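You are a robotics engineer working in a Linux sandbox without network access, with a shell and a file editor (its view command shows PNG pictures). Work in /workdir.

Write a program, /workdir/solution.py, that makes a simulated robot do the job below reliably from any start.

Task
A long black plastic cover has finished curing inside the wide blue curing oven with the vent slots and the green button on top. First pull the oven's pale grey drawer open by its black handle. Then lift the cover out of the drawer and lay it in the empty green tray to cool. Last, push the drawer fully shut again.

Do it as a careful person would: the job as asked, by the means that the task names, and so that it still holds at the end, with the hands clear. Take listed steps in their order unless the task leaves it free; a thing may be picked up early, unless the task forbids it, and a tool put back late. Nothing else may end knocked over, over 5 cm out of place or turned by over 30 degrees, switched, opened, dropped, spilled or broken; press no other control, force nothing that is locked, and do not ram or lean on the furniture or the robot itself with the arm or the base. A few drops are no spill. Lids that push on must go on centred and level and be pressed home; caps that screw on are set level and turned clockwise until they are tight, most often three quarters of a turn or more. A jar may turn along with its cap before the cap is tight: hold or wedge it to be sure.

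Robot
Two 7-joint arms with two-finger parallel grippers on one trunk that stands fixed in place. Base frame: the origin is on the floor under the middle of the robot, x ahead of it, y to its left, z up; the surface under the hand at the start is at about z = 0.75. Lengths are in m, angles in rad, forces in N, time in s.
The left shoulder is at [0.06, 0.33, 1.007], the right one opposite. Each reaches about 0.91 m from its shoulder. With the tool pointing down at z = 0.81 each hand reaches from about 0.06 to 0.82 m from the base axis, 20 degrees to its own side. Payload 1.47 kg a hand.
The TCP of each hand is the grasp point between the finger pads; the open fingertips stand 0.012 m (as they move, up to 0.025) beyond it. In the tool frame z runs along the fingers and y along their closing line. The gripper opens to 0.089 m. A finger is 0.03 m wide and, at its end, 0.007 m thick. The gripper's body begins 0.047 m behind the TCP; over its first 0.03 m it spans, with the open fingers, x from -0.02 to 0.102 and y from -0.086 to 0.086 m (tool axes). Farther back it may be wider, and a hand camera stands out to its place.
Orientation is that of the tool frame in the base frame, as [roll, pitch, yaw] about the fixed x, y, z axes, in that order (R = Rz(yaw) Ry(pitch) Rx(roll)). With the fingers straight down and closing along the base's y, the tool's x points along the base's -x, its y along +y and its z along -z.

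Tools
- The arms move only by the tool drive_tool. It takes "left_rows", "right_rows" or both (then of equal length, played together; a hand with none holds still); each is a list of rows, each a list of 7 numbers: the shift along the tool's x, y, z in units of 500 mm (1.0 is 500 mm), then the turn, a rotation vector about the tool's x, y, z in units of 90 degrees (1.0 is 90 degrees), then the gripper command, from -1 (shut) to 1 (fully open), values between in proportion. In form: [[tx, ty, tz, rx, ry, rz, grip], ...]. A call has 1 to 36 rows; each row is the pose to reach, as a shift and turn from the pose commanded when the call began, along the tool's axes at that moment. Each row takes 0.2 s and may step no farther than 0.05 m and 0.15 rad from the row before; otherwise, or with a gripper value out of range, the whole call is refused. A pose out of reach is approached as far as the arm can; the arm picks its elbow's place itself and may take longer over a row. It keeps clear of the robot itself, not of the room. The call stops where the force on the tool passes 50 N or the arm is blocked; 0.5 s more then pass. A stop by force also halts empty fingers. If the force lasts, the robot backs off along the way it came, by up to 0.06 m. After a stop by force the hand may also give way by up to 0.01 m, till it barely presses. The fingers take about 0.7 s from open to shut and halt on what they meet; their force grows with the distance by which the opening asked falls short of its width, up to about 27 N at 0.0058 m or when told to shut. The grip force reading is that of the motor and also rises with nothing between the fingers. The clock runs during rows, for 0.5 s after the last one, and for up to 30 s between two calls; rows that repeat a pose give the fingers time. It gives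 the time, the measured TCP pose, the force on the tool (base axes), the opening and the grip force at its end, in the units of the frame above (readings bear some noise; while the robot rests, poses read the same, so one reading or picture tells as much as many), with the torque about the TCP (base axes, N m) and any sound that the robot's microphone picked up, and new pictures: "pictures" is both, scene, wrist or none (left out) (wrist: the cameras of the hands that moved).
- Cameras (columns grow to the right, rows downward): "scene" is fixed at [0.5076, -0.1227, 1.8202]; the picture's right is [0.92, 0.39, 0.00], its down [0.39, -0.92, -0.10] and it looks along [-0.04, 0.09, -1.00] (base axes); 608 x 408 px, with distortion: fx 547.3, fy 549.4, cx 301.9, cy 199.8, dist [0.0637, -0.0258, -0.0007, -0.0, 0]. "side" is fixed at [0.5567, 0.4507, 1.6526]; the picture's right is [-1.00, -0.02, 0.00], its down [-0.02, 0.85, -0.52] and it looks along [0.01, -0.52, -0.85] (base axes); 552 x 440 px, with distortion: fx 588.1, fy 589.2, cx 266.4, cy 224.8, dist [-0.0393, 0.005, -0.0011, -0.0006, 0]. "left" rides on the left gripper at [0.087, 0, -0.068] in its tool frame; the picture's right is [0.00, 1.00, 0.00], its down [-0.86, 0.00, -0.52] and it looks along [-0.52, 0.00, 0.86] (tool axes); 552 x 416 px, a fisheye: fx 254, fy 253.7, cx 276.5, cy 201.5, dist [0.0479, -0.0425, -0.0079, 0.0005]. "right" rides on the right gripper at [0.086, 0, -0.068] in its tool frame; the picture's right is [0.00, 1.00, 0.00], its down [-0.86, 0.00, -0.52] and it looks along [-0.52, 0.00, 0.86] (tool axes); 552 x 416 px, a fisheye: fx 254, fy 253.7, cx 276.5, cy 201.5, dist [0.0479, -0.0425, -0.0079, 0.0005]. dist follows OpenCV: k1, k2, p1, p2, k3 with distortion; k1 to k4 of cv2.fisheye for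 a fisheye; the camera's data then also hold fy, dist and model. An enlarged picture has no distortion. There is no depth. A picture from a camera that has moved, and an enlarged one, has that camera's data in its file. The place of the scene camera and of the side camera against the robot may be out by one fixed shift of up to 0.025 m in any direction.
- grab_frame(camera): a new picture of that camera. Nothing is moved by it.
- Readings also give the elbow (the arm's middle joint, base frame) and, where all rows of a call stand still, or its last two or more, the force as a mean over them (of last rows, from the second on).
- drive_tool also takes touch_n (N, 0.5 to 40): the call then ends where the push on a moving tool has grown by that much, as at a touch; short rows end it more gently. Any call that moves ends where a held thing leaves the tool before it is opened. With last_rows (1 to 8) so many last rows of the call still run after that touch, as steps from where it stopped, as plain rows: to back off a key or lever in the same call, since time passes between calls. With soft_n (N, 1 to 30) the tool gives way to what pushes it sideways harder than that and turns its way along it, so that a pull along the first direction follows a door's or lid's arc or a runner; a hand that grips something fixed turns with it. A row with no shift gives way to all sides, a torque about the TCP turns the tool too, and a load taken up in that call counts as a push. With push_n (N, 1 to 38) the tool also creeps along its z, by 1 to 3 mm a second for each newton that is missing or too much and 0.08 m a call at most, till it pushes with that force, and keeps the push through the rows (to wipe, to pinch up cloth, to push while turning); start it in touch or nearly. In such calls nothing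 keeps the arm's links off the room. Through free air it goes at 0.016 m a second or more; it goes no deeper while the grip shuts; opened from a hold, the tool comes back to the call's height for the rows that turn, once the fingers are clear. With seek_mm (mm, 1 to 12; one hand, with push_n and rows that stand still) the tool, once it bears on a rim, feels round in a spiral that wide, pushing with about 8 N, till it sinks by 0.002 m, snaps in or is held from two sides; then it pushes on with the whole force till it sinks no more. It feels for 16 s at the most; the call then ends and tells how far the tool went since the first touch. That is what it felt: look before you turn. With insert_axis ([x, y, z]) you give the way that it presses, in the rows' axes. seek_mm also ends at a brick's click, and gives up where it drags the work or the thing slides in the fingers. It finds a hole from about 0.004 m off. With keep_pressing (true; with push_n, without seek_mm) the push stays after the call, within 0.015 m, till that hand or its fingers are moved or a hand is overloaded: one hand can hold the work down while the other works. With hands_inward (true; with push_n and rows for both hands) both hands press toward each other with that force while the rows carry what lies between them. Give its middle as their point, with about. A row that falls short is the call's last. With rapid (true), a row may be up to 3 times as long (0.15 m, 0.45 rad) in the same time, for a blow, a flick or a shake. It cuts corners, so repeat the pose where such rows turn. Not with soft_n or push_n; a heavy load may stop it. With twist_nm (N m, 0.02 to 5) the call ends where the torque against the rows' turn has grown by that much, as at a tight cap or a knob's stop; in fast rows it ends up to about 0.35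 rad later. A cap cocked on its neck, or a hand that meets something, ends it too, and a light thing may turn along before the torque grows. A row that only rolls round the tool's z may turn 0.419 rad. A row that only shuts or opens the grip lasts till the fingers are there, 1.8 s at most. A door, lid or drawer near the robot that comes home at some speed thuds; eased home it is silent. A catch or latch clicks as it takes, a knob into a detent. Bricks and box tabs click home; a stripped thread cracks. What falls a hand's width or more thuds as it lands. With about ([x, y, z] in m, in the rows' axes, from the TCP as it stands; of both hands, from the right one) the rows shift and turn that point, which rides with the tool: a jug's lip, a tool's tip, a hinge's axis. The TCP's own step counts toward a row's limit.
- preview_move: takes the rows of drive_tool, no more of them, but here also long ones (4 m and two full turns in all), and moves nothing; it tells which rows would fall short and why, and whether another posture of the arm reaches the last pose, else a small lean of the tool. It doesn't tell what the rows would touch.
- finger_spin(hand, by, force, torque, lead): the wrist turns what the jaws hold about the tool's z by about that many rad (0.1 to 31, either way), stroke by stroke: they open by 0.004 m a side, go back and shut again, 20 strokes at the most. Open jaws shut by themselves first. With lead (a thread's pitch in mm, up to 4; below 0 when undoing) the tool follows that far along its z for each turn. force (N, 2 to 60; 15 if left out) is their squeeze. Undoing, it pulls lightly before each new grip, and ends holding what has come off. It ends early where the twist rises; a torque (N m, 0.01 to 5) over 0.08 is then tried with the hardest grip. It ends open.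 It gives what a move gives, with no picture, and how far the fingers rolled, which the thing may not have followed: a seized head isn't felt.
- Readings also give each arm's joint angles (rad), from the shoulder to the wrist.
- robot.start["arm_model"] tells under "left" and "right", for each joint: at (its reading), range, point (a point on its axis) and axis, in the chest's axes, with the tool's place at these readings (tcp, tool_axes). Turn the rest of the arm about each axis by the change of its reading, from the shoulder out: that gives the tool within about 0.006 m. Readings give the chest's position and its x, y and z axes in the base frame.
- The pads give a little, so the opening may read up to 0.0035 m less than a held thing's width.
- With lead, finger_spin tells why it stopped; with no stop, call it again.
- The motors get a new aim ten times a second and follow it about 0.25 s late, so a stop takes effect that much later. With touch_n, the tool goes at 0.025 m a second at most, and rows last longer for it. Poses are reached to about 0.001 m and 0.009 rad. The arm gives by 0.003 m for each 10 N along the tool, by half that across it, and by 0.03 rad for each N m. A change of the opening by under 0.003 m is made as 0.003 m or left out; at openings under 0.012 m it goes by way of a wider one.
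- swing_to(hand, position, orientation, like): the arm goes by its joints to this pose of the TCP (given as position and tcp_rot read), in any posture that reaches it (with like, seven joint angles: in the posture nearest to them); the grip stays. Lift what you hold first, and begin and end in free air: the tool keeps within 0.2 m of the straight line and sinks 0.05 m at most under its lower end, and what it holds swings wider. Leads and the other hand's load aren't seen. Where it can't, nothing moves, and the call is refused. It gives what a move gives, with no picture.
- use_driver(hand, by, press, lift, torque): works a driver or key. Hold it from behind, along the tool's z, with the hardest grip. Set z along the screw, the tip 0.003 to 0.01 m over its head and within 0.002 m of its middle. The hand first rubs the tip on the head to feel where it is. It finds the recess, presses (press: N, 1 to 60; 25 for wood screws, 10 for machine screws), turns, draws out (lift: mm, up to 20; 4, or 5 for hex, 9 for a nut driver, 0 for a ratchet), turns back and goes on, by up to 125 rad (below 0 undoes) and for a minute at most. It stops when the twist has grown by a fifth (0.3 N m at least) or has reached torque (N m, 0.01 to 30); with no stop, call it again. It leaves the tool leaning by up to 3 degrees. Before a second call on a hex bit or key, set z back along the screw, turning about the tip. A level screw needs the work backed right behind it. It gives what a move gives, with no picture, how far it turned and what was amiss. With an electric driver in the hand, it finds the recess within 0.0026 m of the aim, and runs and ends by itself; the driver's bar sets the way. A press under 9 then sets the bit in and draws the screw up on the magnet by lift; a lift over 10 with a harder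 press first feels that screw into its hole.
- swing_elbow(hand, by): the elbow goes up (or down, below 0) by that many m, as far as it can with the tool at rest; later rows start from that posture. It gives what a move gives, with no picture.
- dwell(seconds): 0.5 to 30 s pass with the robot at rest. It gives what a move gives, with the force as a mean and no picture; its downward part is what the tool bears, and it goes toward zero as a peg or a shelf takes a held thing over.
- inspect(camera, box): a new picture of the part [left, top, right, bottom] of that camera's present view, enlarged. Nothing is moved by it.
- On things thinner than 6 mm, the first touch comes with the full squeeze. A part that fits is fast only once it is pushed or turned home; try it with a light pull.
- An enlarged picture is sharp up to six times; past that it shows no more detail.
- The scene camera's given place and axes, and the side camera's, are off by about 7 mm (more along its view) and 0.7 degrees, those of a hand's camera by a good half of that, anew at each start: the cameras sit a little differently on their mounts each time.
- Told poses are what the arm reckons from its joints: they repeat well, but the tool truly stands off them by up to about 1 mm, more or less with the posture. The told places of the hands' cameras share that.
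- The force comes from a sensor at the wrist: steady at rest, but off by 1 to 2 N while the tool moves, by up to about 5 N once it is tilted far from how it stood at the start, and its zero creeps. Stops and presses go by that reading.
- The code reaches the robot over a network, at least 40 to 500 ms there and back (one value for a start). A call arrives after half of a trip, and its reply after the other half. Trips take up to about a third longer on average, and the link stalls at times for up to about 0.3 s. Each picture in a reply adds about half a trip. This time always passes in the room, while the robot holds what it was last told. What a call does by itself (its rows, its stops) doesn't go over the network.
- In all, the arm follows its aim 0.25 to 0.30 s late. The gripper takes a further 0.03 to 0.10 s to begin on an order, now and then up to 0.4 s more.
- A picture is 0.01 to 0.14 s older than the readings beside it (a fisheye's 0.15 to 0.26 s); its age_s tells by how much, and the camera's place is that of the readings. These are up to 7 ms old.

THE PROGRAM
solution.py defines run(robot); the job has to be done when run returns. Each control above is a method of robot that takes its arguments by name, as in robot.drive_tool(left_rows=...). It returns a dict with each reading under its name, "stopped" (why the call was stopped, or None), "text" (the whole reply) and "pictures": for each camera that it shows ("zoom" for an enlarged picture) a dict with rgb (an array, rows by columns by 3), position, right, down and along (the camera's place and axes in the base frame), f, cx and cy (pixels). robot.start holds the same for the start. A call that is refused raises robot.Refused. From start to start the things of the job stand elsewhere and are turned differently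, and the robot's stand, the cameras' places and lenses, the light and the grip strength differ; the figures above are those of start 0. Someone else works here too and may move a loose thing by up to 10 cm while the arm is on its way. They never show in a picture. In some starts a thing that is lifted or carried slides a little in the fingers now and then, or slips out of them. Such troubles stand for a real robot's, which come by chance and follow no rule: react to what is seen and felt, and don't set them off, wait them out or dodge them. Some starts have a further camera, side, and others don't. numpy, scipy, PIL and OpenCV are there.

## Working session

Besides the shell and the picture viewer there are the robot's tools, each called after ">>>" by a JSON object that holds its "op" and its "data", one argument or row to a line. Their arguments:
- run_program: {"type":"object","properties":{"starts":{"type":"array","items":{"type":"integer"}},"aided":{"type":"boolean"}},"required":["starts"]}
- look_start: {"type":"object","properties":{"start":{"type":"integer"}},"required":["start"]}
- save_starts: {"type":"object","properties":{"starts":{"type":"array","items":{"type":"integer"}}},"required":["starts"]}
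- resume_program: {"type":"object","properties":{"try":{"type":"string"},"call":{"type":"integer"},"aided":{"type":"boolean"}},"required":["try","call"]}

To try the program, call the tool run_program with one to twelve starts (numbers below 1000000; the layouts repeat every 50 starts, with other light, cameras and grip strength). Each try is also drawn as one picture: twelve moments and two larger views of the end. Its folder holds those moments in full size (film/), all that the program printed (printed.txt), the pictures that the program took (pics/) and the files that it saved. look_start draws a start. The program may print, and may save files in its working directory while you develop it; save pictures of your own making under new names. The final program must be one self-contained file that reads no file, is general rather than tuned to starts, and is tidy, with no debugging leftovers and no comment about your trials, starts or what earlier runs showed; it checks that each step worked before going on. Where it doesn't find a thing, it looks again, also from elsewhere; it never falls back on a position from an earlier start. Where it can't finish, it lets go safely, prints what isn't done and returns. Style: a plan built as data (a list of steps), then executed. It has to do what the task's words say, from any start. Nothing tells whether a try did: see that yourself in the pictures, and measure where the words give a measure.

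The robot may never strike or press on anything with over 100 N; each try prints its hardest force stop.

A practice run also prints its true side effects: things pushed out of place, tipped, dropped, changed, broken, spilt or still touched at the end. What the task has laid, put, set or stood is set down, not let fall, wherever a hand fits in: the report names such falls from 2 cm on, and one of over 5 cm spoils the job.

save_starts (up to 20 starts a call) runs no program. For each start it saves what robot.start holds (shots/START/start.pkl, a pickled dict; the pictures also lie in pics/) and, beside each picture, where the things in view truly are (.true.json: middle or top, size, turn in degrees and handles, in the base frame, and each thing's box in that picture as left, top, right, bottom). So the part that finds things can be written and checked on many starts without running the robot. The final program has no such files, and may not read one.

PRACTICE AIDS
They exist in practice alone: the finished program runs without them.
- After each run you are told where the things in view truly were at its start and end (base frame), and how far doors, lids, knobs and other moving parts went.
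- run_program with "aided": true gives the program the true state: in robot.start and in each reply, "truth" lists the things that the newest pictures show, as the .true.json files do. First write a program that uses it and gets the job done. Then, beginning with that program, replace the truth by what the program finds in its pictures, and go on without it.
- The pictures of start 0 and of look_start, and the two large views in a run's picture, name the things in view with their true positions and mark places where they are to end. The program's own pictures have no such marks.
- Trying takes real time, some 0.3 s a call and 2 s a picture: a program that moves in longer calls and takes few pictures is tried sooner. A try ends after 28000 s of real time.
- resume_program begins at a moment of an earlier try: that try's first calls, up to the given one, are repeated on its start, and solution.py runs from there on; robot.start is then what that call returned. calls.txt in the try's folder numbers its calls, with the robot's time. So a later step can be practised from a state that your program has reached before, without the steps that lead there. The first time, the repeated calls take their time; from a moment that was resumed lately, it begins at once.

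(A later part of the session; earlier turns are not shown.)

View /workdir/dev/m1.png

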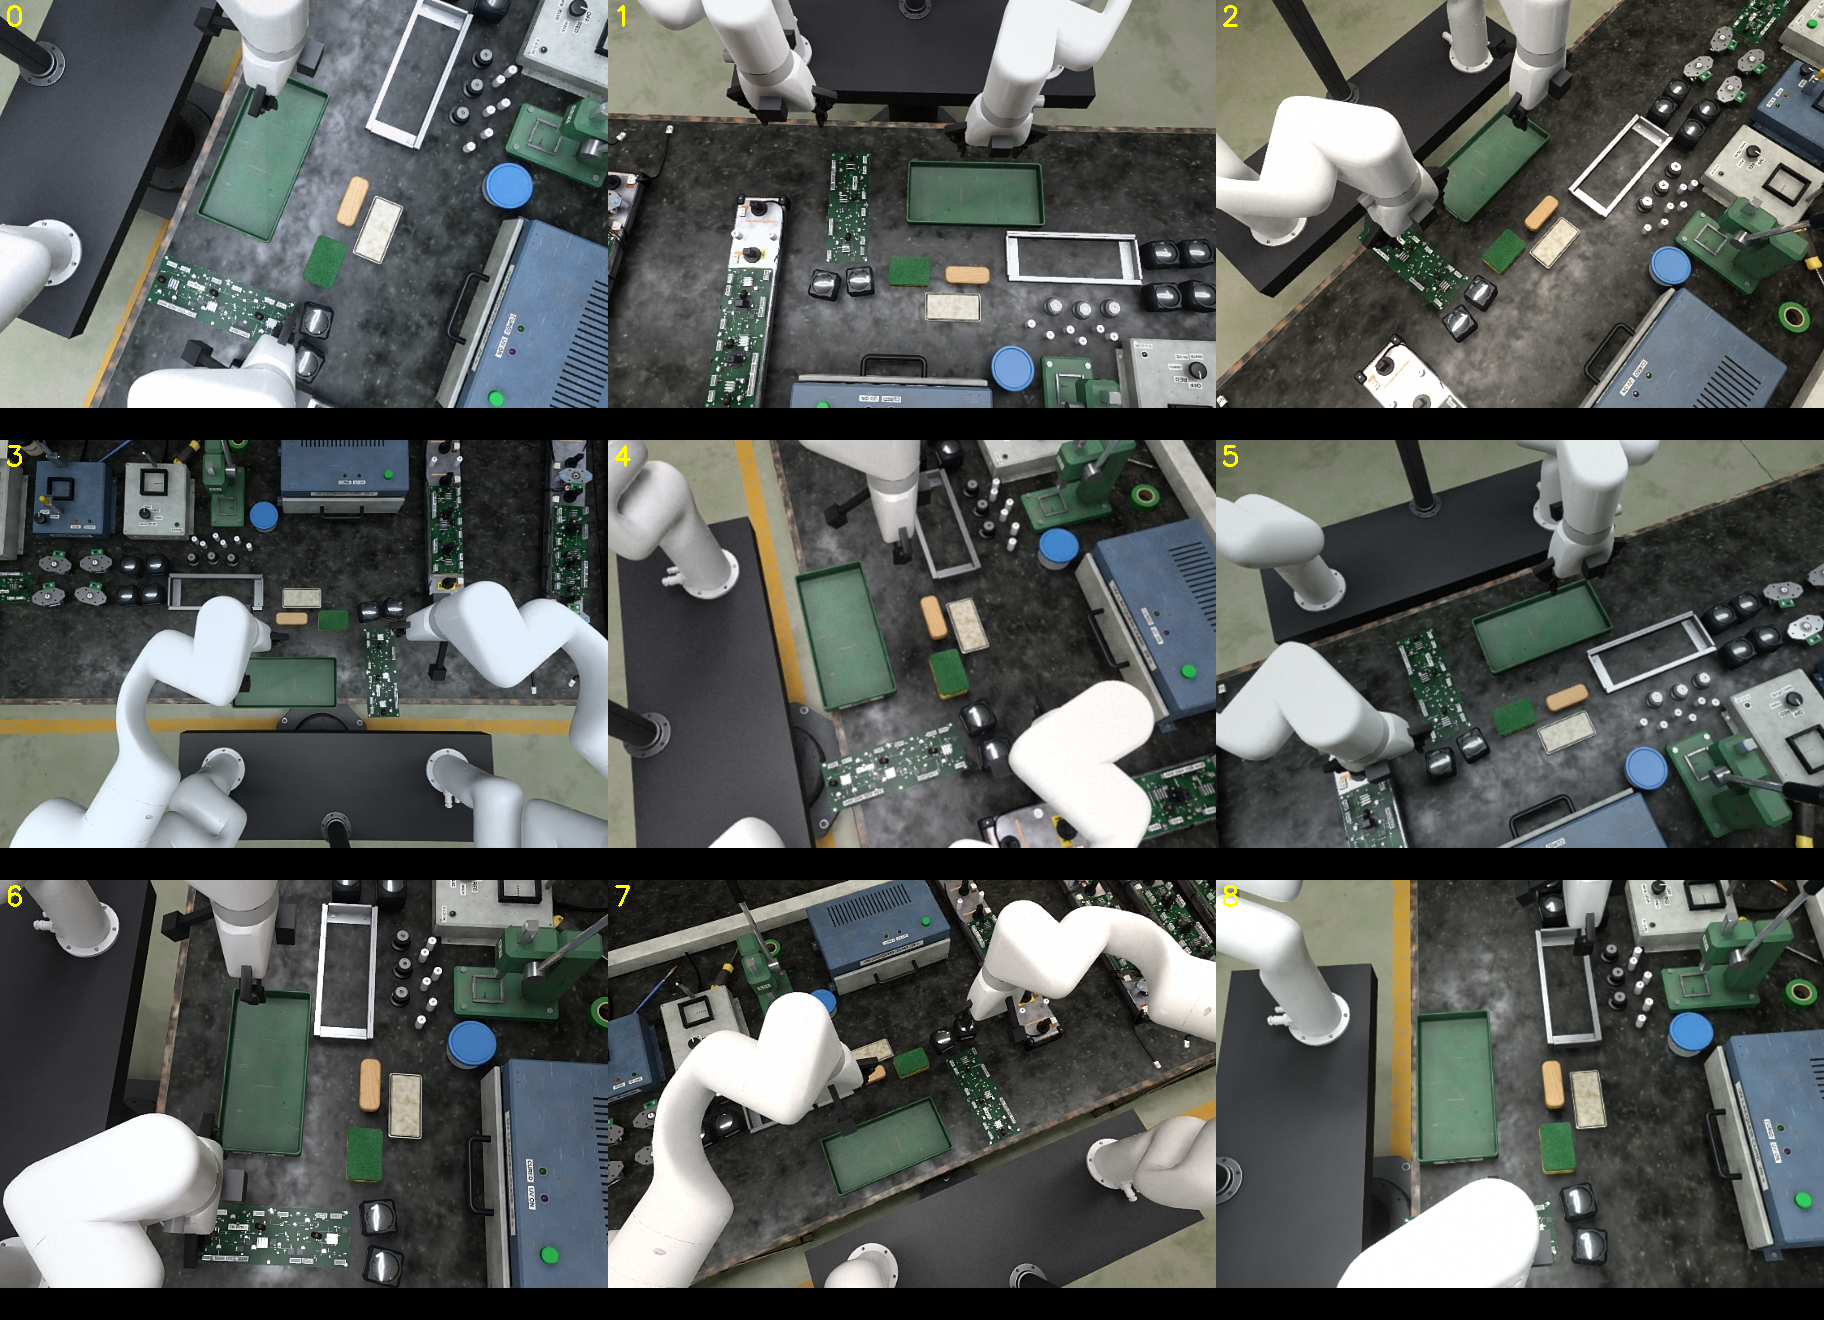

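View /workdir/dev/m3.png

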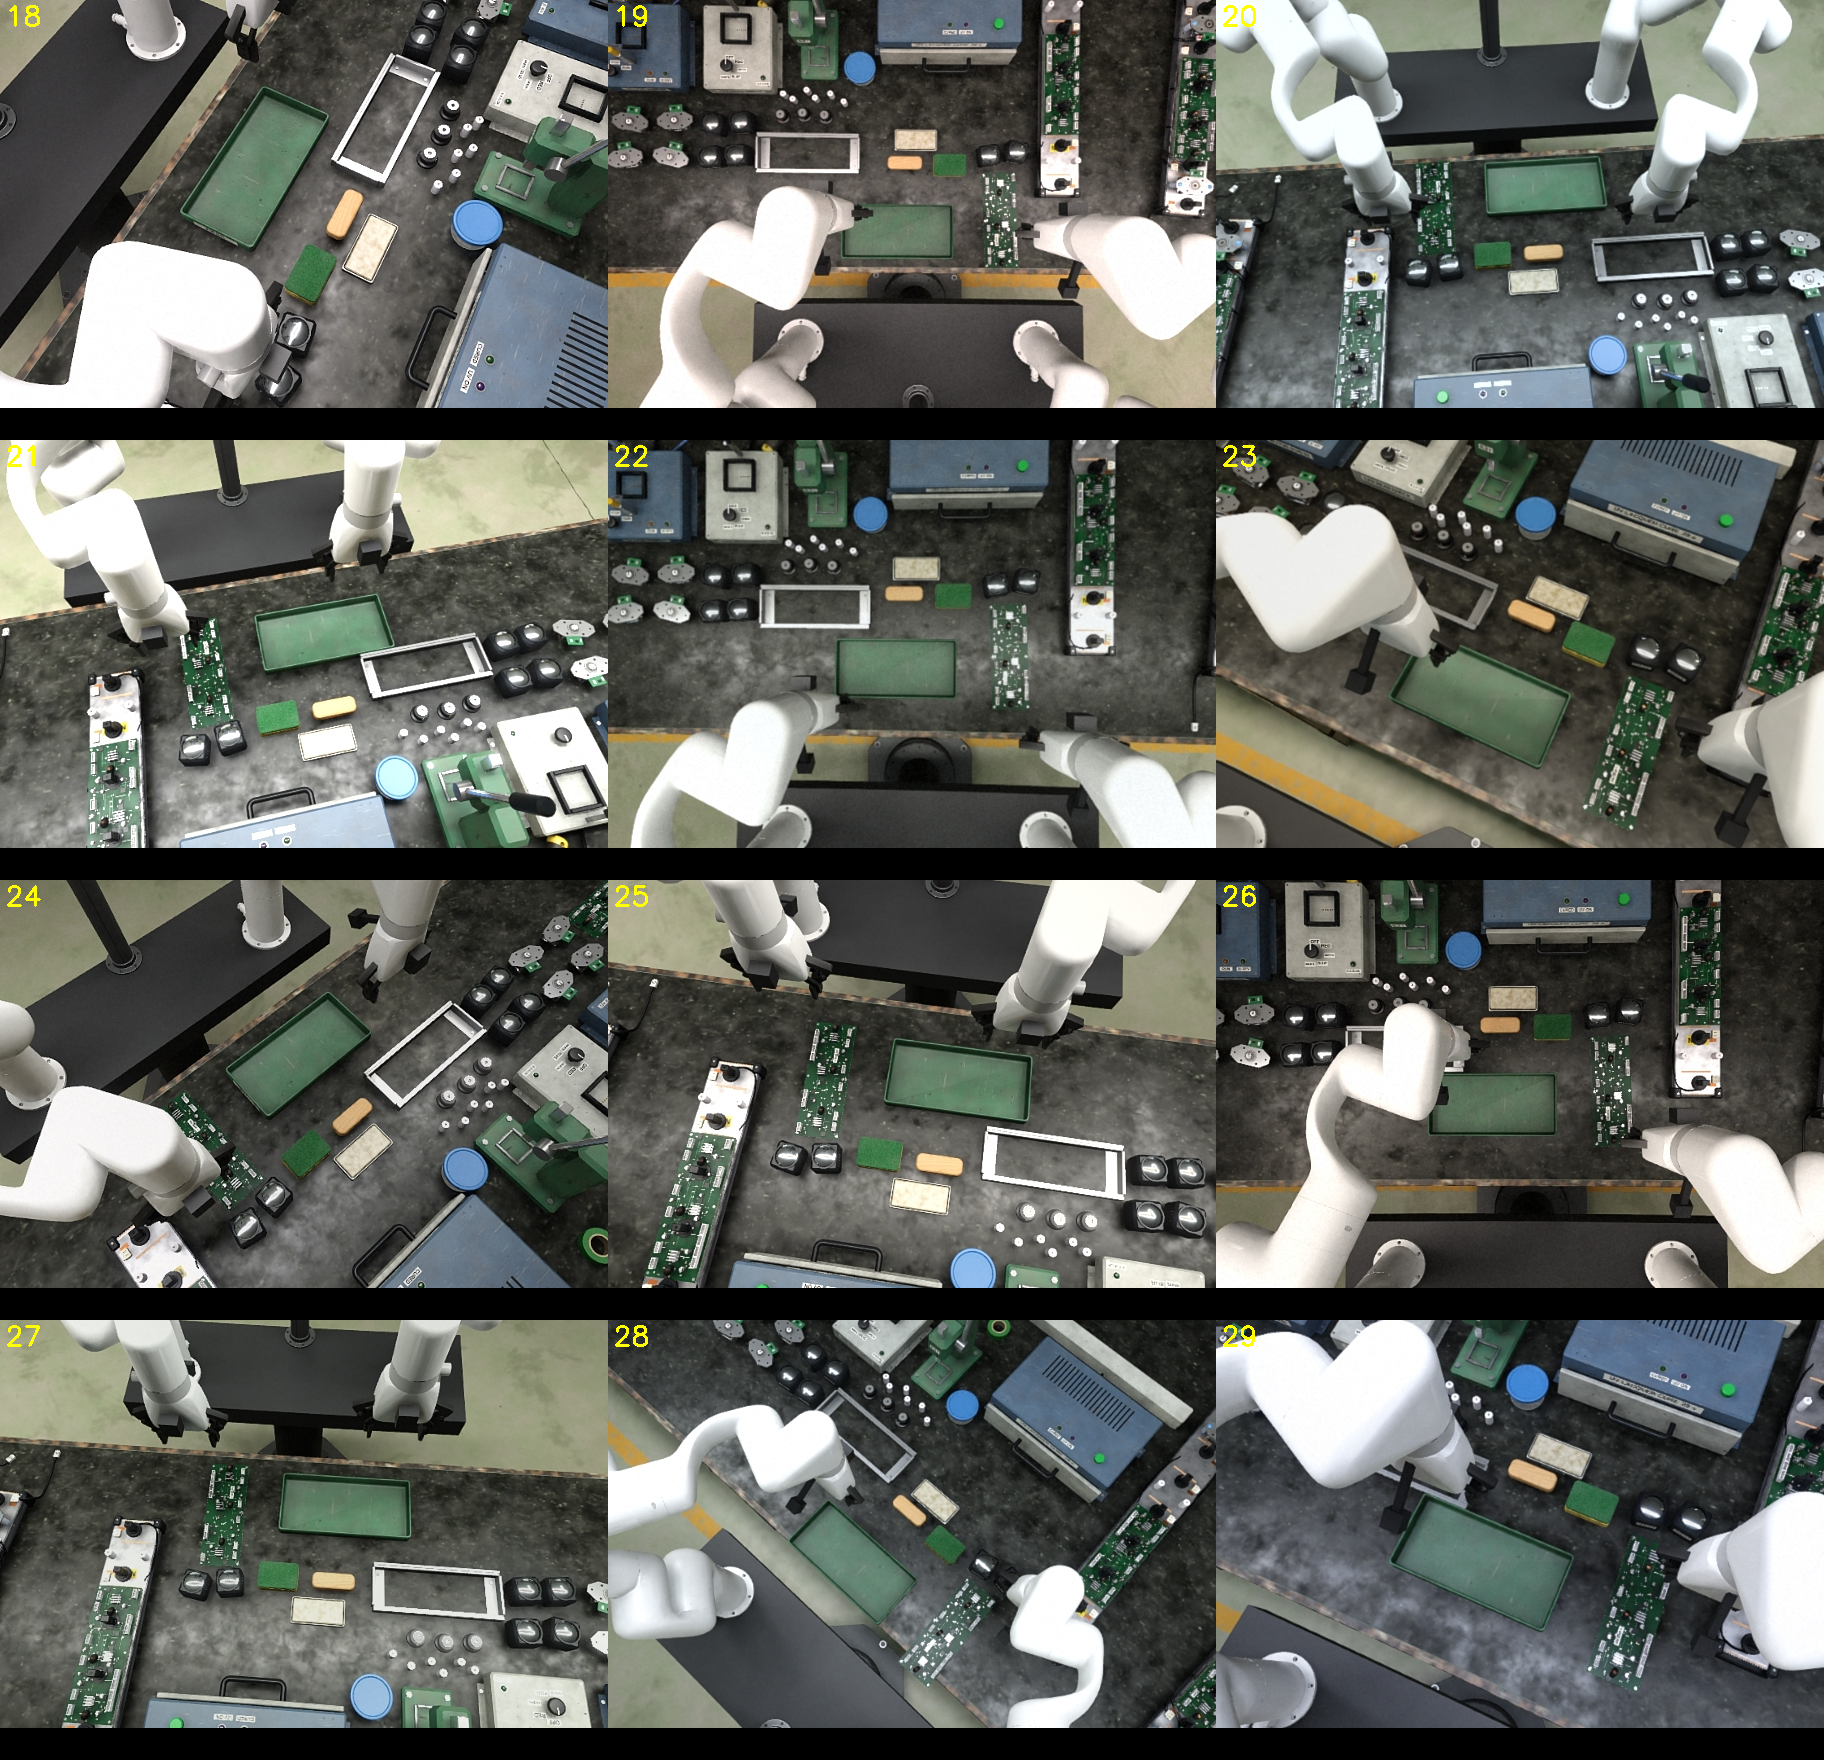

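```bash
cd /workdir; python3 - <<'E'
import pickle,cv2,numpy as np
a=pickle.load(open('shots/5/start.pkl','rb'))['pictures']['right']['rgb']
b=pickle.load(open('shots/18/start.pkl','rb'))['pictures']['right']['rgb']
cv2.imwrite('dev/a.png',cv2.resize(np.hstack([a,b]),None,fx=1.6,fy=1.6,interpolation=cv2.INTER_CUBIC)[...,::-1])
E
```

```text
(no output)
```

View /workdir/dev/a.png

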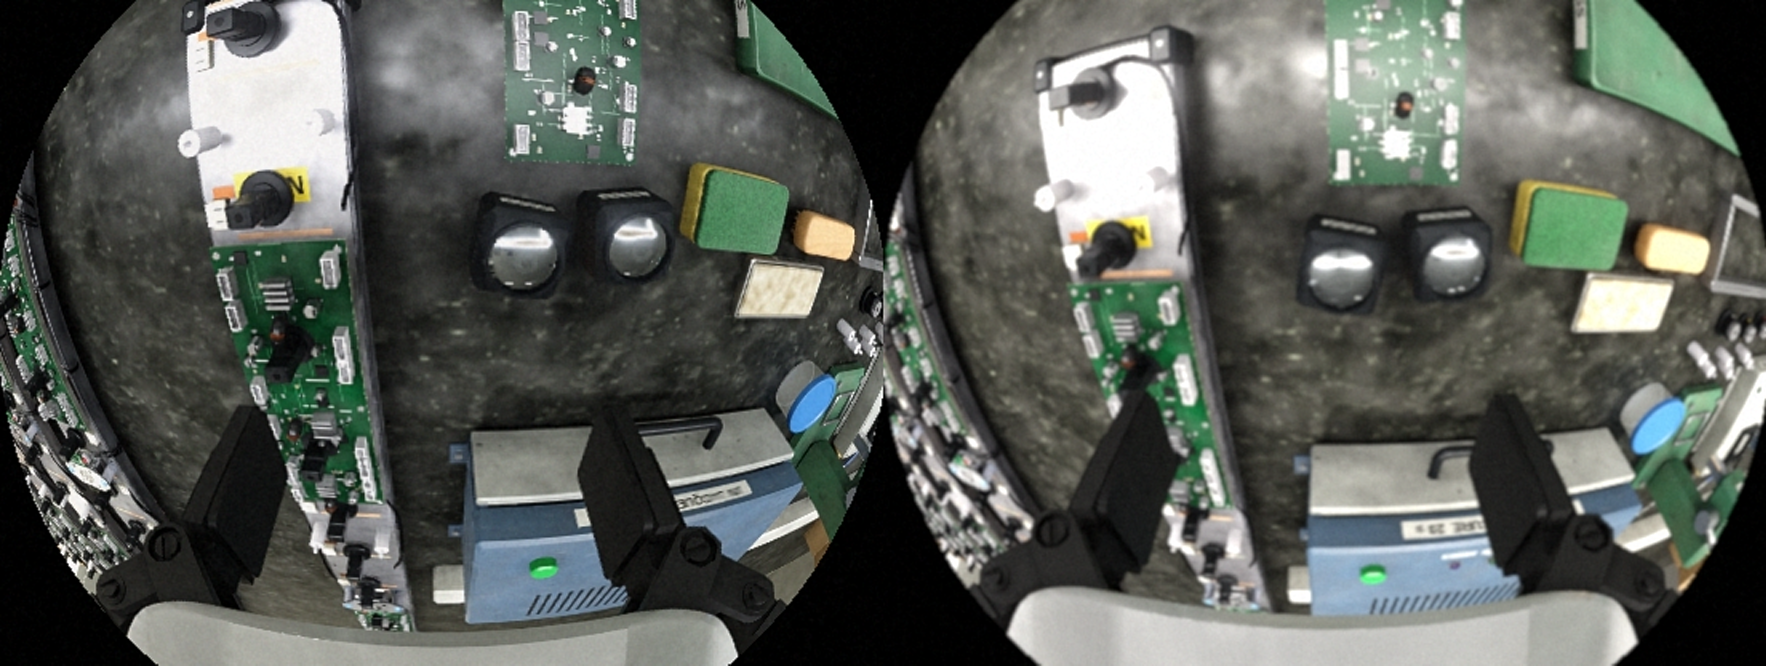

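```bash
cd /workdir; cat > dev/kin.py <<'E'
import numpy as np,pickle
from scipy.spatial.transform import Rotation as Rot
from scipy.optimize import least_squares
class Arm:
    def __init__(s,start,hand):
        m=start['arm_model'][hand]; s.at=np.array(m['at']); s.rng=np.array(m['range']); s.pt=np.array(m['point']); s.ax=np.array(m['axis']); s.ax/=np.linalg.norm(s.ax,axis=1)[:,None]
        s.tcp=np.array(m['tcp']); s.R=np.array(m['tool_axes']).T; s.c=np.array(start['chest position'])
    def fk(s,q,full=False):
        R=np.eye(3);p=np.zeros(3);pts=[]
        for i in range(7):
            pts.append(R@s.pt[i]+p+s.c)
            Ri=Rot.from_rotvec(s.ax[i]*(q[i]-s.at[i])).as_matrix()
            p=p+R@(s.pt[i]-Ri@s.pt[i]); R=R@Ri
        out=(R@s.tcp+p+s.c,R@s.R)
        return out+(np.array(pts),) if full else out
    def ik(s,p,R,q0,w=0.003):
        def f(q):
            a,b=s.fk(q); return np.r_[a-p,0.3*Rot.from_matrix(b@R.T).as_rotvec(),w*(q-q0)]
        r=least_squares(f,np.clip(q0,s.rng[:,0]+.04,s.rng[:,1]-.04),bounds=(s.rng[:,0]+.03,s.rng[:,1]-.03))
        return r.x,np.linalg.norm(r.fun[:3]),np.linalg.norm(r.fun[3:6])/.3
    def track(s,p,R,q,n=10):
        p0,R0=s.fk(q); rv=Rot.from_matrix(R0.T@R).as_rotvec()
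        for t in np.linspace(0,1,n+1)[1:]:
            q,e,a=s.ik(p0+t*(p-p0),R0@Rot.from_rotvec(t*rv).as_matrix(),q)
        return q,e,a
def frame(z,x):
    z=np.array(z,float);z/=np.linalg.norm(z);x=np.array(x,float);x-=z*(x@z);x/=np.linalg.norm(x);return np.c_[x,np.cross(z,x),z]
E
cat > dev/t1.py <<'E'
from kin import *
np.set_printoptions(precision=2,suppress=True,linewidth=200)
for s in range(0,30,3):
    d=pickle.load(open(f'../shots/{s}/start.pkl','rb')); print(s,d['left_joint angles'],d['right_joint angles'],d['left_tcp_rot'],d['right_tcp_rot'])
d=pickle.load(open('../shots/0/start.pkl','rb'))
for hand in ['right','left']:
  A=Arm(d,hand)
  for H in [(0.753,-0.12),(0.853,-0.12),(0.853,-0.02)]:
    for t in (30,45,60):
      for sg in (1,-1):
        R=frame([np.sin(np.radians(t)),0,-np.cos(np.radians(t))],[0,sg,0])
        q,e,a=A.track(np.array([*H,0.802]),R,A.at)
        print(hand,H,t,sg,q,round(e,4),round(a,3))
E
cd dev; python3 t1.py
```

```text
0 [0.73, -0.243, -0.063, 2.037, -0.016, 1.347, -2.471] [-1.435, 0.538, 1.782, 1.876, -0.532, 1.414, -2.667] [-3.14, 0.0, 3.141] [-3.141, 0.0, 3.14]
3 [0.654, -0.386, -0.272, 2.142, -0.103, 1.374, -2.721] [1.492, -0.41, -0.883, 2.023, -0.318, 1.396, -2.435] [3.141, 0.0, -3.142] [3.14, 0.0, 3.141]
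6 [0.485, -0.101, 0.033, 1.911, 0.003, 1.33, -2.623] [1.398, -0.55, -0.848, 2.194, -0.414, 1.353, -2.419] [3.141, 0.0, -3.141] [-3.142, 0.002, -3.142]
9 [0.67, -0.335, -0.26, 2.096, -0.087, 1.37, -2.704] [-1.045, 0.66, 1.428, 1.74, -0.672, 1.349, -2.623] [-3.142, 0.0, 3.138] [-3.141, 0.002, 3.14]
12 [0.778, -0.148, -0.281, 2.084, -0.044, 1.204, -2.625] [1.941, -0.709, -1.555, 1.833, -0.724, 1.382, -2.587] [3.14, -0.002, -3.142] [-3.141, 0.0, 3.14]
15 [0.264, 0.072, 0.216, 1.883, -0.017, 1.187, -2.655] [1.194, -0.34, -0.965, 2.026, -0.288, 1.323, -2.813] [3.141, 0.0, -3.141] [3.141, 0.0, -3.141]
18 [0.92, -0.431, -0.482, 2.122, -0.197, 1.41, -2.634] [-0.431, 0.415, 0.841, 1.625, -0.323, 1.246, -2.67] [3.142, 0.0, 3.142] [-3.142, 0.0, 3.142]
21 [0.672, -0.337, -0.274, 2.189, -0.093, 1.281, -2.702] [0.712, -0.103, -0.333, 2.147, -0.038, 1.093, -2.744] [-3.142, 0.0, -3.141] [3.141, 0.0, 3.142]
24 [1.347, -0.428, -1.114, 2.129, -0.401, 1.236, -2.73] [-0.949, 0.709, 1.545, 1.801, -0.724, 1.379, -2.388] [-3.138, 0.0, -3.141] [3.141, 0.0, 3.141]
27 [0.651, -0.407, -0.283, 2.196, -0.113, 1.339, -2.724] [1.436, -0.442, -0.885, 2.169, -0.353, 1.283, -2.436] [-3.142, 0.0, 3.141] [-3.14, -0.001, 3.141]
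right (0.753, -0.12) 30 1 [-0.11  0.9   0.56  1.48 -1.13  0.55 -0.51] 0.0 0.0
right (0.753, -0.12) 30 -1 [ 0.06  0.79  0.25  1.64 -1.57  0.27 -3.02] 0.0298 0.195
right (0.753, -0.12) 45 1 [-0.09  0.86  0.47  1.57 -1.75  0.42  0.1 ] 0.0 0.0
right (0.753, -0.12) 45 -1 [-0.03  0.84  0.38  1.57 -1.72  0.37 -3.02] 0.0002 0.001
right (0.753, -0.12) 60 1 [-0.37  1.03  0.88  1.7  -2.44  0.77  0.43] 0.0 0.0
right (0.753, -0.12) 60 -1 [-0.36  1.03  0.87  1.7  -2.44  0.77 -2.71] 0.0 0.0
right (0.853, -0.12) 30 1 [ 0.05  1.31  0.62  0.74 -0.97  0.78 -0.9 ] 0.0001 0.0
right (0.853, -0.12) 30 -1 [ 0.11  1.    0.16  1.32 -1.57  0.22 -3.02] 0.054 0.308
right (0.853, -0.12) 45 1 [ 0.03  1.16  0.4   1.05 -1.31  0.41 -0.42] 0.0 0.0
right (0.853, -0.12) 45 -1 [ 0.18  1.06  0.07  1.19 -1.57  0.19 -3.02] 0.0229 0.118
right (0.853, -0.12) 60 1 [-0.07  1.19  0.57  1.12 -2.16  0.47  0.25] 0.0 0.0
right (0.853, -0.12) 60 -1 [-0.19  1.28  0.81  1.15 -2.28  0.58 -3.01] 0.0 0.0
right (0.853, -0.02) 30 1 [ 0.42  1.44 -0.05  0.4  -0.22  0.8  -1.03] 0.0165 0.031
right (0.853, -0.02) 30 -1 [ 0.17  1.09  0.34  1.2  -1.57  0.42 -3.02] 0.0622 0.326
right (0.853, -0.02) 45 1 [ 0.24  1.37  0.47  0.68 -1.23  0.6  -0.52] 0.0001 0.0
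right (0.853, -0.02) 45 -1 [ 0.27  1.15  0.2   1.06 -1.57  0.37 -3.02] 0.0325 0.149
right (0.853, -0.02) 60 1 [ 0.19  1.32  0.48  0.85 -1.91  0.52  0.1 ] 0.0 0.0
right (0.853, -0.02) 60 -1 [ 0.22  1.3   0.4   0.85 -1.85  0.49 -3.02] 0.0005 0.001
left (0.753, -0.12) 30 1 [ 0.28  1.13  0.63  1.19 -1.57  0.74 -3.02] 0.0483 0.248
left (0.753, -0.12) 30 -1 [ 0.72  1.43 -0.36  0.41  0.01  0.89 -0.84] 0.0055 0.012
left (0.753, -0.12) 45 1 [ 0.42  1.15  0.42  1.07 -1.57  0.68 -3.02] 0.0198 0.092
left (0.753, -0.12) 45 -1 [ 0.94  1.28 -0.62  0.93 -0.02  0.44 -0.65] 0.0001 0.0
left (0.753, -0.12) 60 1 [ 0.79  1.19 -0.29  0.99 -1.24  0.43 -2.88] 0.0 0.0
left (0.753, -0.12) 60 -1 [ 1.16  1.45 -1.01  1.1   0.16  0.19 -0.46] 0.0 0.0
left (0.853, -0.12) 30 1 [ 0.33  1.24  0.48  0.96 -1.57  0.59 -3.02] 0.0889 0.365
left (0.853, -0.12) 30 -1 [ 0.62  1.46 -0.32  0.4   0.    0.74 -0.92] 0.0684 0.12
left (0.853, -0.12) 45 1 [ 0.43  1.31  0.31  0.81 -1.57  0.54 -3.02] 0.0644 0.209
left (0.853, -0.12) 45 -1 [ 0.68  1.53 -0.55  0.4   0.    0.56 -0.75] 0.0491 0.065
left (0.853, -0.12) 60 1 [ 0.52  1.45  0.17  0.56 -1.57  0.53 -3.02] 0.043 0.077
left (0.853, -0.12) 60 -1 [ 0.73  1.63 -0.9   0.4   0.01  0.4  -0.46] 0.0372 0.034
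left (0.853, -0.02) 30 1 [ 0.21  1.13  0.39  1.14 -1.57  0.48 -3.02] 0.0676 0.336
left (0.853, -0.02) 30 -1 [ 0.51  1.45 -0.28  0.4   0.02  0.78 -1.04] 0.0296 0.055
left (0.853, -0.02) 45 1 [ 0.31  1.19  0.24  0.99 -1.57  0.43 -3.02] 0.0389 0.165
left (0.853, -0.02) 45 -1 [ 0.57  1.52 -0.52  0.41  0.05  0.56 -0.89] 0.0055 0.007
left (0.853, -0.02) 60 1 [ 0.41  1.34  0.09  0.74 -1.54  0.41 -3.02] 0.0077 0.022
left (0.853, -0.02) 60 -1 [ 0.79  1.57 -0.97  0.74  0.35  0.19 -0.76] 0.0002 0.0
```

```bash
cd /workdir; cat > dev/explib.py <<'E'
import numpy as np, pickle
from scipy.spatial.transform import Rotation as Rot
def frame(z,x):
    z=np.array(z,float);z/=np.linalg.norm(z);x=np.array(x,float);x-=z*(x@z);x/=np.linalg.norm(x);return np.c_[x,np.cross(z,x),z]
def tilt(t,x=(0,1,0)):
    t=np.radians(t); return frame([np.sin(t),0,-np.cos(t)],x)
class X:
    def __init__(s,robot):
        s.r=robot; s.last=robot.start; s.g={'left':1.,'right':1.}; s.n=0
    def pose(s,h='right'):
        return np.array(s.last[h+'_position']),Rot.from_euler('xyz',s.last[h+'_tcp_rot']).as_matrix()
    def go(s,p=None,R=None,g=None,h='right',step=0.04,hold=0,tag='',**kw):
        p0,R0=s.pose(h); p=p0 if p is None else np.array(p,float); R=R0 if R is None else R
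        if g is not None: s.g[h]=g
        rv=Rot.from_matrix(R0.T@R).as_rotvec(); d=R0.T@(p-p0)
        n=int(max(1,np.ceil(np.linalg.norm(d)/step),np.ceil(np.linalg.norm(rv)/0.13)))
        ts=list(np.linspace(0,1,n+1)[1:])+[1]*hold
        rows=[[*map(float,t*d/0.5),*map(float,t*rv/(np.pi/2)),float(s.g[h])] for t in ts]
        s.last=s.r.drive_tool(**{h+'_rows':rows},**kw); s.show(tag,h); return s.last
    def show(s,tag,h='right'):
        L=s.last
        print(tag,'t',L['time_s'],'p',L[h+'_position'],'rot',L[h+'_tcp_rot'],'F',L[h+'_ft_force'],'w',L[h+'_width'],L[h+'_gripper_force'],'q',L[h+'_joint angles'],'STOP',L['stopped'])
        print('    ',[l for l in L['text'].split('\n') if not l.startswith(('left_','right_','chest','time_s'))])
        if L.get('pictures'):
            pickle.dump(L,open(f'r_{tag}.pkl','wb'))
def thing(L,name):
    return [t for t in L.get('truth',[]) if t['name']==name]
E
cat dev/explib.py > solution.py; cat >> solution.py <<'E'
def run(robot):
    x=X(robot)
    T=robot.start['truth']
    if isinstance(T,dict): print(T.keys()); T=T['things']
    H=np.array([t for t in T if t['name']=='curing box drawer'][0]['handles'][0])
    x.go([H[0]-0.15,H[1],0.98],tilt(0,(-1,0,0)),tag='v1',hold=2,pictures='both')
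    x.go([H[0]-0.08,H[1],0.90],tilt(20,(-1,0,0)),tag='v2',hold=2,pictures='wrist')
    R=tilt(45)
    x.go(H-0.12*R[:,2],R,g=0.0,tag='v3',hold=2,pictures='both')
    x.go(H-0.04*R[:,2],R,tag='v4',hold=2,pictures='wrist')
    x.go(H,R,tag='v5',touch_n=8,pictures='both')
    x.go(g=-1,tag='v6',hold=2,pictures='both')
    for i in range(3):
        x.go(H-[0.05*(i+1),0,0],R,tag=f'p{i}',step=0.01,hold=2)
    x.go(H-[0.18,0,0],R,tag='p4',step=0.005,touch_n=10,pictures='both')
    x.go(g=0,tag='o',hold=1)
    p,_=x.pose()
    x.go(p-0.06*R[:,2],R,tag='b')
    x.go([H[0]-0.15,H[1],0.98],tilt(20,(0,1,0)),g=1,tag='w0',hold=2,pictures='both')
    x.go([H[0]-0.06,H[1],0.94],tilt(10,(0,1,0)),tag='w1',hold=2,pictures='both')
    x.go([H[0]-0.06,H[1],0.94],tilt(10,(-1,0,0)),tag='w2',hold=2,pictures='both')
    print(x.last['truth'])
    L=robot.inspect(camera='right',box=[150,60,400,260]); pickle.dump(L,open('r_z.pkl','wb')); print(L['text'])
E
```

```text
(no output)
```

>>> {"op": "run_program", "data": {
  "starts": [0],
  "aided": true
}}

```text
start 0: the program ran to its end; ended at 33 s after 16 calls; force stops 0; side effects: yoke was dragged, not carried; picture: runs/003_start0/film.png
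truly, at the start (base frame, m): curing box drawer middle [0.888, -0.12, 0.784], slid to 0.0 (shut 0.0, open 0.17); black yoke cover middle [0.932, -0.152, 0.78], turned 68.0 degrees; green pass tray top [0.37, 0.0, 0.754], turned 0.0 degrees; lamp head middle [0.59, -0.325, 0.778], turned -100.0 degrees; lamp head middle [0.58, -0.25, 0.778], turned -82.0 degrees; driver board middle [0.402, -0.29, 0.762], turned -88.0 degrees; sponge middle [0.555, -0.145, 0.765]; green pass tray middle [0.37, 0.0, 0.765], turned 0.0 degrees; board brush middle [0.56, -0.02, 0.767], turned -90.0 degrees; alcohol pad middle [0.626, -0.05, 0.757], turned -90.0 degrees; curing box start button middle [0.89, -0.24, 0.88], slid to -0.0 (shut 0.0, open 0.004); white-dot hub bearing middle [0.69, 0.215, 0.775], slid to 0.0 (shut 0.0, open 0.007); white-dot spindle hub middle [0.69, 0.215, 0.761], turned -90.0 degrees
truly, at the end (base frame, m): curing box drawer middle [0.721, -0.12, 0.784], slid to 0.1676 (shut 0.0, open 0.17); black yoke cover middle [0.764, -0.152, 0.78], turned 68.0 degrees; green pass tray top [0.37, 0.0, 0.754], turned 0.0 degrees; curing box start button middle [0.89, -0.24, 0.88], slid to -0.0 (shut 0.0, open 0.004); alcohol pad middle [0.626, -0.05, 0.757], turned -90.0 degrees; sponge middle [0.555, -0.145, 0.765]; lamp head middle [0.58, -0.25, 0.778], turned -82.0 degrees; board brush middle [0.56, -0.02, 0.767], turned -90.0 degrees; lid middle [0.815, 0.115, 0.791], turned -90.0 degrees; parts tub middle [0.815, 0.115, 0.771], turned -90.0 degrees; lamp head middle [0.59, -0.325, 0.778], turned -100.0 degrees; green pass tray middle [0.37, 0.0, 0.765], turned 0.0 degrees; white spacer middle [0.728, 0.162, 0.768], turned -90.0 degrees; white spacer middle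 [0.749, 0.199, 0.768], turned -90.0 degrees; press ram middle [0.85, 0.23, 0.915], slid to 0.0 (shut 0.0, open 0.05); white-dot hub bearing middle [0.69, 0.215, 0.775], slid to 0.0 (shut 0.0, open 0.007)
truly, parts that move: curing box drawer slides from 0 (shut) to 170 (open) mm: 0 at the start, 0 to 170 on the way, 167.6 at the end; curing box start button slides from 0 (shut) to 4 (open) mm: -0 at the start, -0 to -0 on the way, -0 at the end; white-dot hub bearing slides from 0 (shut) to 7 (open) mm: 0 at the start, 0 to 0 on the way, 0 at the end; press ram slides from 0 (shut) to 50 (open) mm: 0 at the start, 0 to 0 on the way, 0 at the end
 0.0 q [-0.099, 0.974, 0.899, 0.948, -0.808, 1.335, -2.531] STOP None
     ["right joints allow a turn about the tool's z of: [5.934, -0.524]"]
[{'name': 'curing box drawer', 'centre': [0.721, -0.12, 0.784], 'handles': [[0.635, -0.12, 0.802]], 'moves': 'slides', 'axis': [-1.0, 0.0, 0.0], 'now': 0.1676, 'shut_open': [0.0, 0.17]}, {'name': 'black yoke cover', 'centre': [0.764, -0.152, 0.78], 'size': [0.2, 0.07, 0.022], 'yaw': 68.0, 'tilt': 0, 'foot_top_z': [0.769, 0.791]}, {'name': 'green pass tray', 'top': [0.37, 0.0, 0.754], 'size': [0.134, 0.294], 'yaw': 0.0}, {'name': 'curing box start button', 'centre': [0.89, -0.24, 0.88], 'moves': 'slides', 'axis': [0.0, 0.0, -1.0], 'now': -0.0, 'shut_open': [0.0, 0.004]}, {'name': 'alcohol pad', 'centre': [0.626, -0.05, 0.757], 'size': [0.12, 0.06, 0.014], 'yaw': -90.0, 'tilt': 0, 'foot_top_z': [0.75, 0.764]}, {'name': 'sponge', 'centre': [0.555, -0.145, 0.765], 'corners': [[0.582, -0.187, 0.777], [0.582, -0.103, 0.753], [0.528, -0.103, 0.777], [0.528, -0.187, 0.777]], 'top_z': 0.78}, {'name': 'lamp head', 'centre': [0.58, -0.25, 0.778], 'size': [0.056, 0.056, 0.056], 'yaw': -82.0, 'tilt':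 0, 'foot_top_z': [0.75, 0.806]}, {'name': 'board brush', 'centre': [0.56, -0.02, 0.767], 'size': [0.095, 0.036, 0.034], 'yaw': -90.0, 'tilt': 0, 'foot_top_z': [0.75, 0.784]}, {'name': 'lid', 'centre': [0.815, 0.115, 0.791], 'size': [0.086, 0.086, 0.01], 'yaw': -90.0, 'tilt': 0, 'foot_top_z': [0.786, 0.796]}, {'name': 'parts tub', 'centre': [0.815, 0.115, 0.771], 'size': [0.078, 0.078, 0.042], 'yaw': -90.0, 'tilt': 0, 'foot_top_z': [0.75, 0.792]}, {'name': 'lamp head', 'centre': [0.59, -0.325, 0.778], 'size': [0.056, 0.056, 0.056], 'yaw': -100.0, 'tilt': 0, 'foot_top_z': [0.75, 0.806]}, {'name': 'green pass tray', 'centre': [0.37, 0.0, 0.765], 'size': [0.15, 0.31, 0.03], 'yaw': 0.0, 'tilt': 0, 'foot_top_z': [0.75, 0.78]}, {'name': 'white spacer', 'centre': [0.728, 0.162, 0.768], 'size': [0.016, 0.015, 0.036], 'yaw': -90.0, 'tilt': 0, 'foot_top_z': [0.75, 0.786]}, {'name': 'white spacer', 'centre': [0.749, 0.199, 0.768], 'size': [0.016, 0.015, 0.036], 'yaw': -90.0, 'tilt': 0, 'foot_top_z': [0.75, 0.786]}, {'name': 'press ram', 'centre': [0.85, 0.23, 0.915], 'moves': 'slides', 'axis': [0.0, 0.0, -1.0], 'now': 0.0, 'shut_open': [0.0, 0.05]}, {'name': 'white-dot hub bearing', 'centre': [0.69, 0.215, 0.775], 'moves': 'slides', 'axis': [0.0, 0.0, -1.0], 'now': 0.0, 'shut_open': [0.0, 0.007]}]
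1.82 times; it has an f, cx and cy of its own
```

```bash
cd /workdir; ls runs/003_start0 runs/003_start0/*/ | head -80; cut -c1-330 runs/003_start0/printed.txt | head -34
```

```text
runs/003_start0:
calls.txt
film
film.png
pics
printed.txt
r_p4.pkl
r_v1.pkl
r_v2.pkl
r_v3.pkl
r_v4.pkl
r_v5.pkl
r_v6.pkl
r_w0.pkl
r_w1.pkl
r_w2.pkl
r_z.pkl
solution.py

runs/003_start0/film/:
00_0s.png
01_3s.png
02_9s.png
03_13s.png
04_15s.png
05_21s.png
06_21s.png
07_23s.png
08_27s.png
09_29s.png
10_33s.png
11_33s.png

runs/003_start0/pics/:
000_left.json
000_left.png
000_right.json
000_right.png
000_scene.json
000_scene.png
000_side.json
000_side.png
001_right.json
001_right.png
001_scene.json
001_scene.png
002_right.json
002_right.png
003_right.json
003_right.png
003_scene.json
003_scene.png
004_right.json
004_right.png
005_right.json
005_right.png
005_scene.json
005_scene.png
006_right.json
006_right.png
006_scene.json
006_scene.png
011_right.json
011_right.png
011_scene.json
011_scene.png
014_right.json
014_right.png
014_scene.json
014_scene.png
015_right.json
015_right.png
015_scene.json
015_scene.png
016_right.json
016_right.png
016_scene.json
016_scene.png
017_zoom.json
017_zoom.png
v1 t 2.9 p [0.6534, -0.1208, 0.9807] rot [-3.14, 0.0, 3.14] F [-0.1, -0.1, 0.4] w 0.0887 0.0 q [-0.274, 0.824, 1.086, 1.18, -0.709, 1.515, -2.454] STOP None
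     ["right joints allow a turn about the tool's z of: [5.76, -0.698]"]
v2 t 5.5 p [0.7228, -0.1189, 0.8992] rot [-3.14, 0.349, -3.142] F [-0.4, -0.2, 0.1] w 0.0887 0.1 q [-0.333, 0.871, 0.991, 1.436, -1.025, 0.993, -2.278] STOP None
     ["right joints allow a turn about the tool's z of: [6.283, -0.873]"]
v3 t 9.1 p [0.718, -0.1196, 0.8867] rot [2.354, -0.003, 1.576] F [-0.6, 0.2, 0.0] w 0.044 0.1 q [-0.195, 0.613, 0.588, 1.772, -1.578, 0.435, -0.021] STOP None
     ["right joints allow a turn about the tool's z of: [2.967, -2.967]"]
v4 t 10.7 p [0.7748, -0.1207, 0.8301] rot [2.354, -0.003, 1.567] F [-0.5, 0.1, 0.3] w 0.044 0.0 q [-0.115, 0.874, 0.524, 1.504, -1.632, 0.44, -0.058] STOP None
     ["right joints allow a turn about the tool's z of: [3.142, -2.967]"]
v5 t 12.9 p [0.8018, -0.1205, 0.8024] rot [2.36, 0.0, 1.567] F [-4.7, -0.8, 2.0] w 0.044 0.1 q [-0.08, 1.009, 0.506, 1.347, -1.607, 0.44, -0.129] STOP None
     ["right joints allow a turn about the tool's z of: [3.142, -2.793]"]
v6 t 14.6 p [0.803, -0.1202, 0.8022] rot [2.36, 0.003, 1.576] F [0.8, 0.7, 0.1] w 0.0115 27.1 q [-0.079, 1.012, 0.506, 1.342, -1.606, 0.436, -0.141] STOP None
     ["right joints allow a turn about the tool's z of: [3.142, -2.793]"]
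p0 t 17.0 p [0.7529, -0.1202, 0.8022] rot [2.358, 0.003, 1.574] F [-0.6, -1.1, -0.5] w 0.0115 26.9 q [-0.106, 0.867, 0.499, 1.573, -1.761, 0.429, 0.089] STOP None
     ["right joints allow a turn about the tool's z of: [3.665, -3.142]"]
p1 t 19.0 p [0.7028, -0.1201, 0.8023] rot [2.358, 0.003, 1.574] F [-0.1, -2.7, 0.5] w 0.0115 26.6 q [-0.115, 0.733, 0.494, 1.773, -1.88, 0.435, 0.283] STOP None
     ["right joints allow a turn about the tool's z of: [3.491, -3.491]"]
p2 t 21.1 p [0.6535, -0.1201, 0.8022] rot [2.351, 0.0, 1.574] F [-0.4, -2.9, 2.2] w 0.0115 26.6 q [-0.126, 0.614, 0.513, 1.953, -1.99, 0.456, 0.461] STOP None
     ["right joints allow a turn about the tool's z of: [3.491, -5.236]"]
p4 t 23.2 p [0.6331, -0.1201, 0.8022] rot [2.353, 0.003, 1.571] F [1.7, -2.2, 0.3] w 0.0115 27.1 q [-0.126, 0.567, 0.522, 2.023, -2.011, 0.469, 0.513] STOP stopped in row 7 (right hand): the force on the tool changed by as much as was asked; the commanded pose now lies on the row's line, as far along as the tool got
     ["right joints allow a turn about the tool's z of: [3.316, -5.236]", "stopped in row 7 (right hand): the force on the tool changed by as much as was asked; the commanded pose now lies on the row's line, as far along as the tool got"]
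o t 24.5 p [0.6331, -0.1178, 0.8013] rot [2.358, -0.003, 1.557] F [-0.2, -0.3, 0.0] w 0.044 0.1 q [-0.12, 0.572, 0.524, 2.019, -1.993, 0.476, 0.515] STOP None
     ["right joints allow a turn about the tool's z of: [3.316, -5.236]"]
b t 25.5 p [0.5903, -0.1183, 0.8435] rot [2.357, -0.003, 1.567] F [-0.2, 0.4, -0.5] w 0.044 0.0 q [-0.148, 0.36, 0.559, 2.183, -1.901, 0.424, 0.503] STOP None
     ["right joints allow a turn about the tool's z of: [2.618, -3.665]"]
w0 t 27.4 p [0.6526, -0.1194, 0.9803] rot [2.792, 0.004, 1.573] F [0.2, 0.1, -0.1] w 0.0887 0.1 q [-0.332, 0.424, 0.841, 1.702, -0.593, 0.895, -0.841] STOP None
     ["right joints allow a turn about the tool's z of: [4.189, -2.443]"]
w1 t 29.1 p [0.743, -0.1199, 0.94] rot [2.967, -0.005, 1.574] F [-0.2, 0.0, 0.1] w 0.0887 0.0 q [-0.033, 0.908, 0.702, 0.967, -0.627, 1.272, -1.021] STOP None
     ["right joints allow a turn about the tool's z of: [4.363, -2.094]"]
w2 t 32.8 p [0.7433, -0.1195, 0.9404] rot [3.141, 0.176, 3.14] F [0.1, -0.3, 0.1] w 0.0887 0.0 q [-0.099, 0.974, 0.899, 0.948, -0.808, 1.335, -2.531] STOP None
     ["right joints allow a turn about the tool's z of: [5.934, -0.524]"]
[{'name': 'curing box drawer', 'centre': [0.721, -0.12, 0.784], 'handles': [[0.635, -0.12, 0.802]], 'moves': 'slides', 'axis': [-1.0, 0.0, 0.0], 'now': 0.1676, 'shut_open': [0.0, 0.17]}, {'name': 'black yoke cover', 'centre': [0.764, -0.152, 0.78], 'size': [0.2, 0.07, 0.022], 'yaw': 68.0, 'tilt': 0, 'foot_top_z': [0.769, 0.791]}
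1.82 times; it has an f, cx and cy of its own
```

View /workdir/runs/003_start0/film.png

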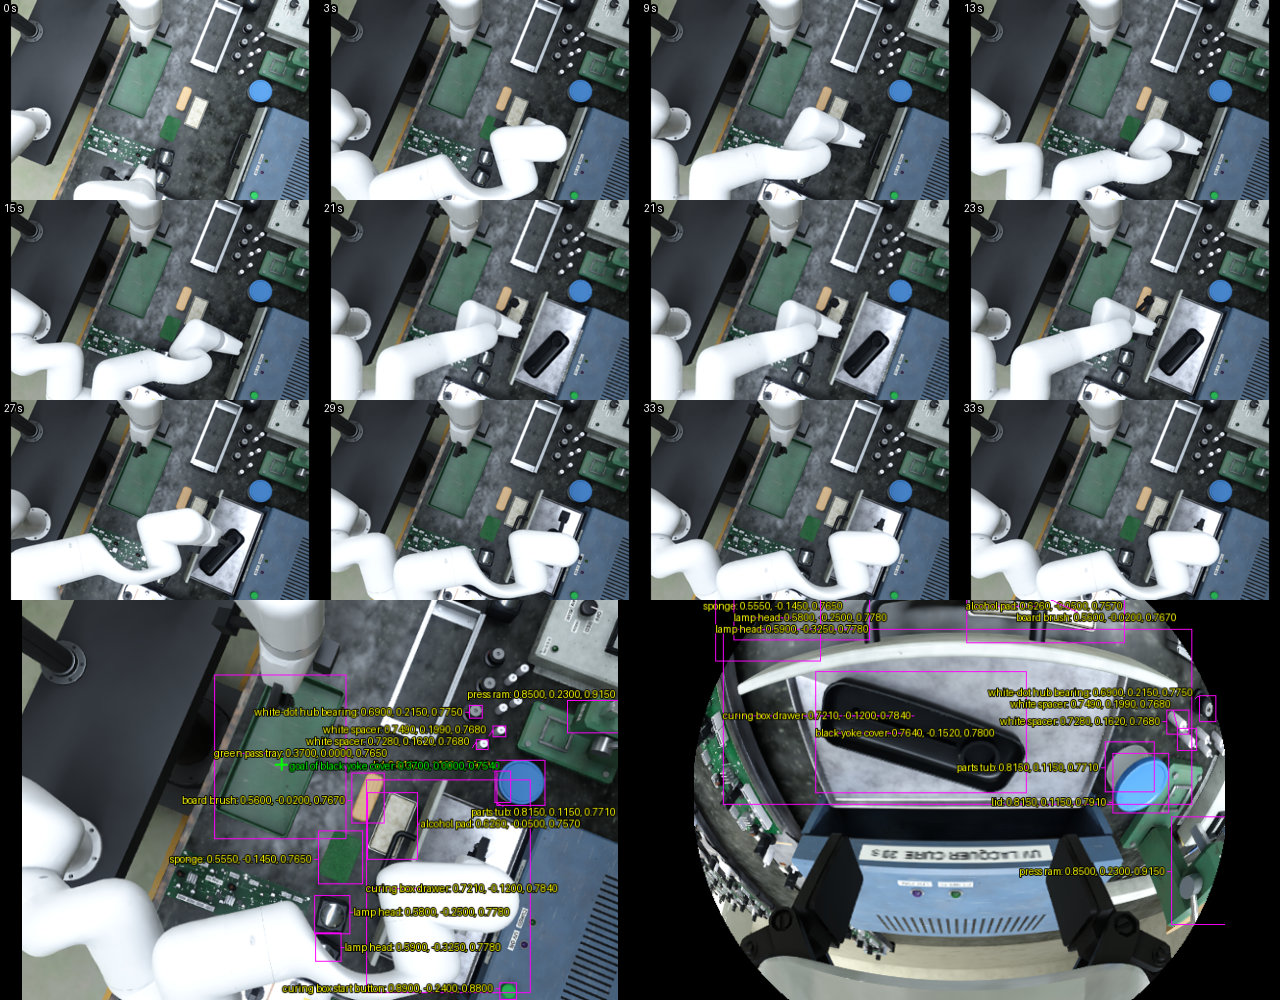

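```bash
cd /workdir; python3 - <<'E'
import pickle,cv2,numpy as np
def L(t,c='right'): return pickle.load(open(f'runs/003_start0/r_{t}.pkl','rb'))['pictures'][c]['rgb']
g=lambda a,gm=0.55:(255*(a/255.)**gm).astype(np.uint8)
M=np.vstack([np.hstack([L('v1'),L('v2'),L('v3')]),np.hstack([L('v4'),L('v6'),L('p4')]),np.hstack([g(L('w0')),g(L('w1')),g(L('w2'))])])
cv2.imwrite('dev/a.png',M[...,::-1])
z=L('z','zoom'); print(z.shape)
cv2.imwrite('dev/b.png',cv2.resize(g(z,0.5),None,fx=1.6,fy=1.6,interpolation=cv2.INTER_CUBIC)[...,::-1])
print({k:v for k,v in pickle.load(open(f'runs/003_start0/r_z.pkl','rb'))['pictures']['zoom'].items() if k!='rgb'})
E
```

```text
(552, 552, 3)
{'position': array([ 0.6463, -0.1199,  0.9916]), 'right': array([ 0.0026,  1.    , -0.0011]), 'down': array([ 0.7516, -0.0013,  0.6596]), 'along': array([ 0.6596, -0.0025, -0.7516]), 'f': 461.7, 'cx': 279.8, 'cy': 374.1, 'age_s': 0.228}
```

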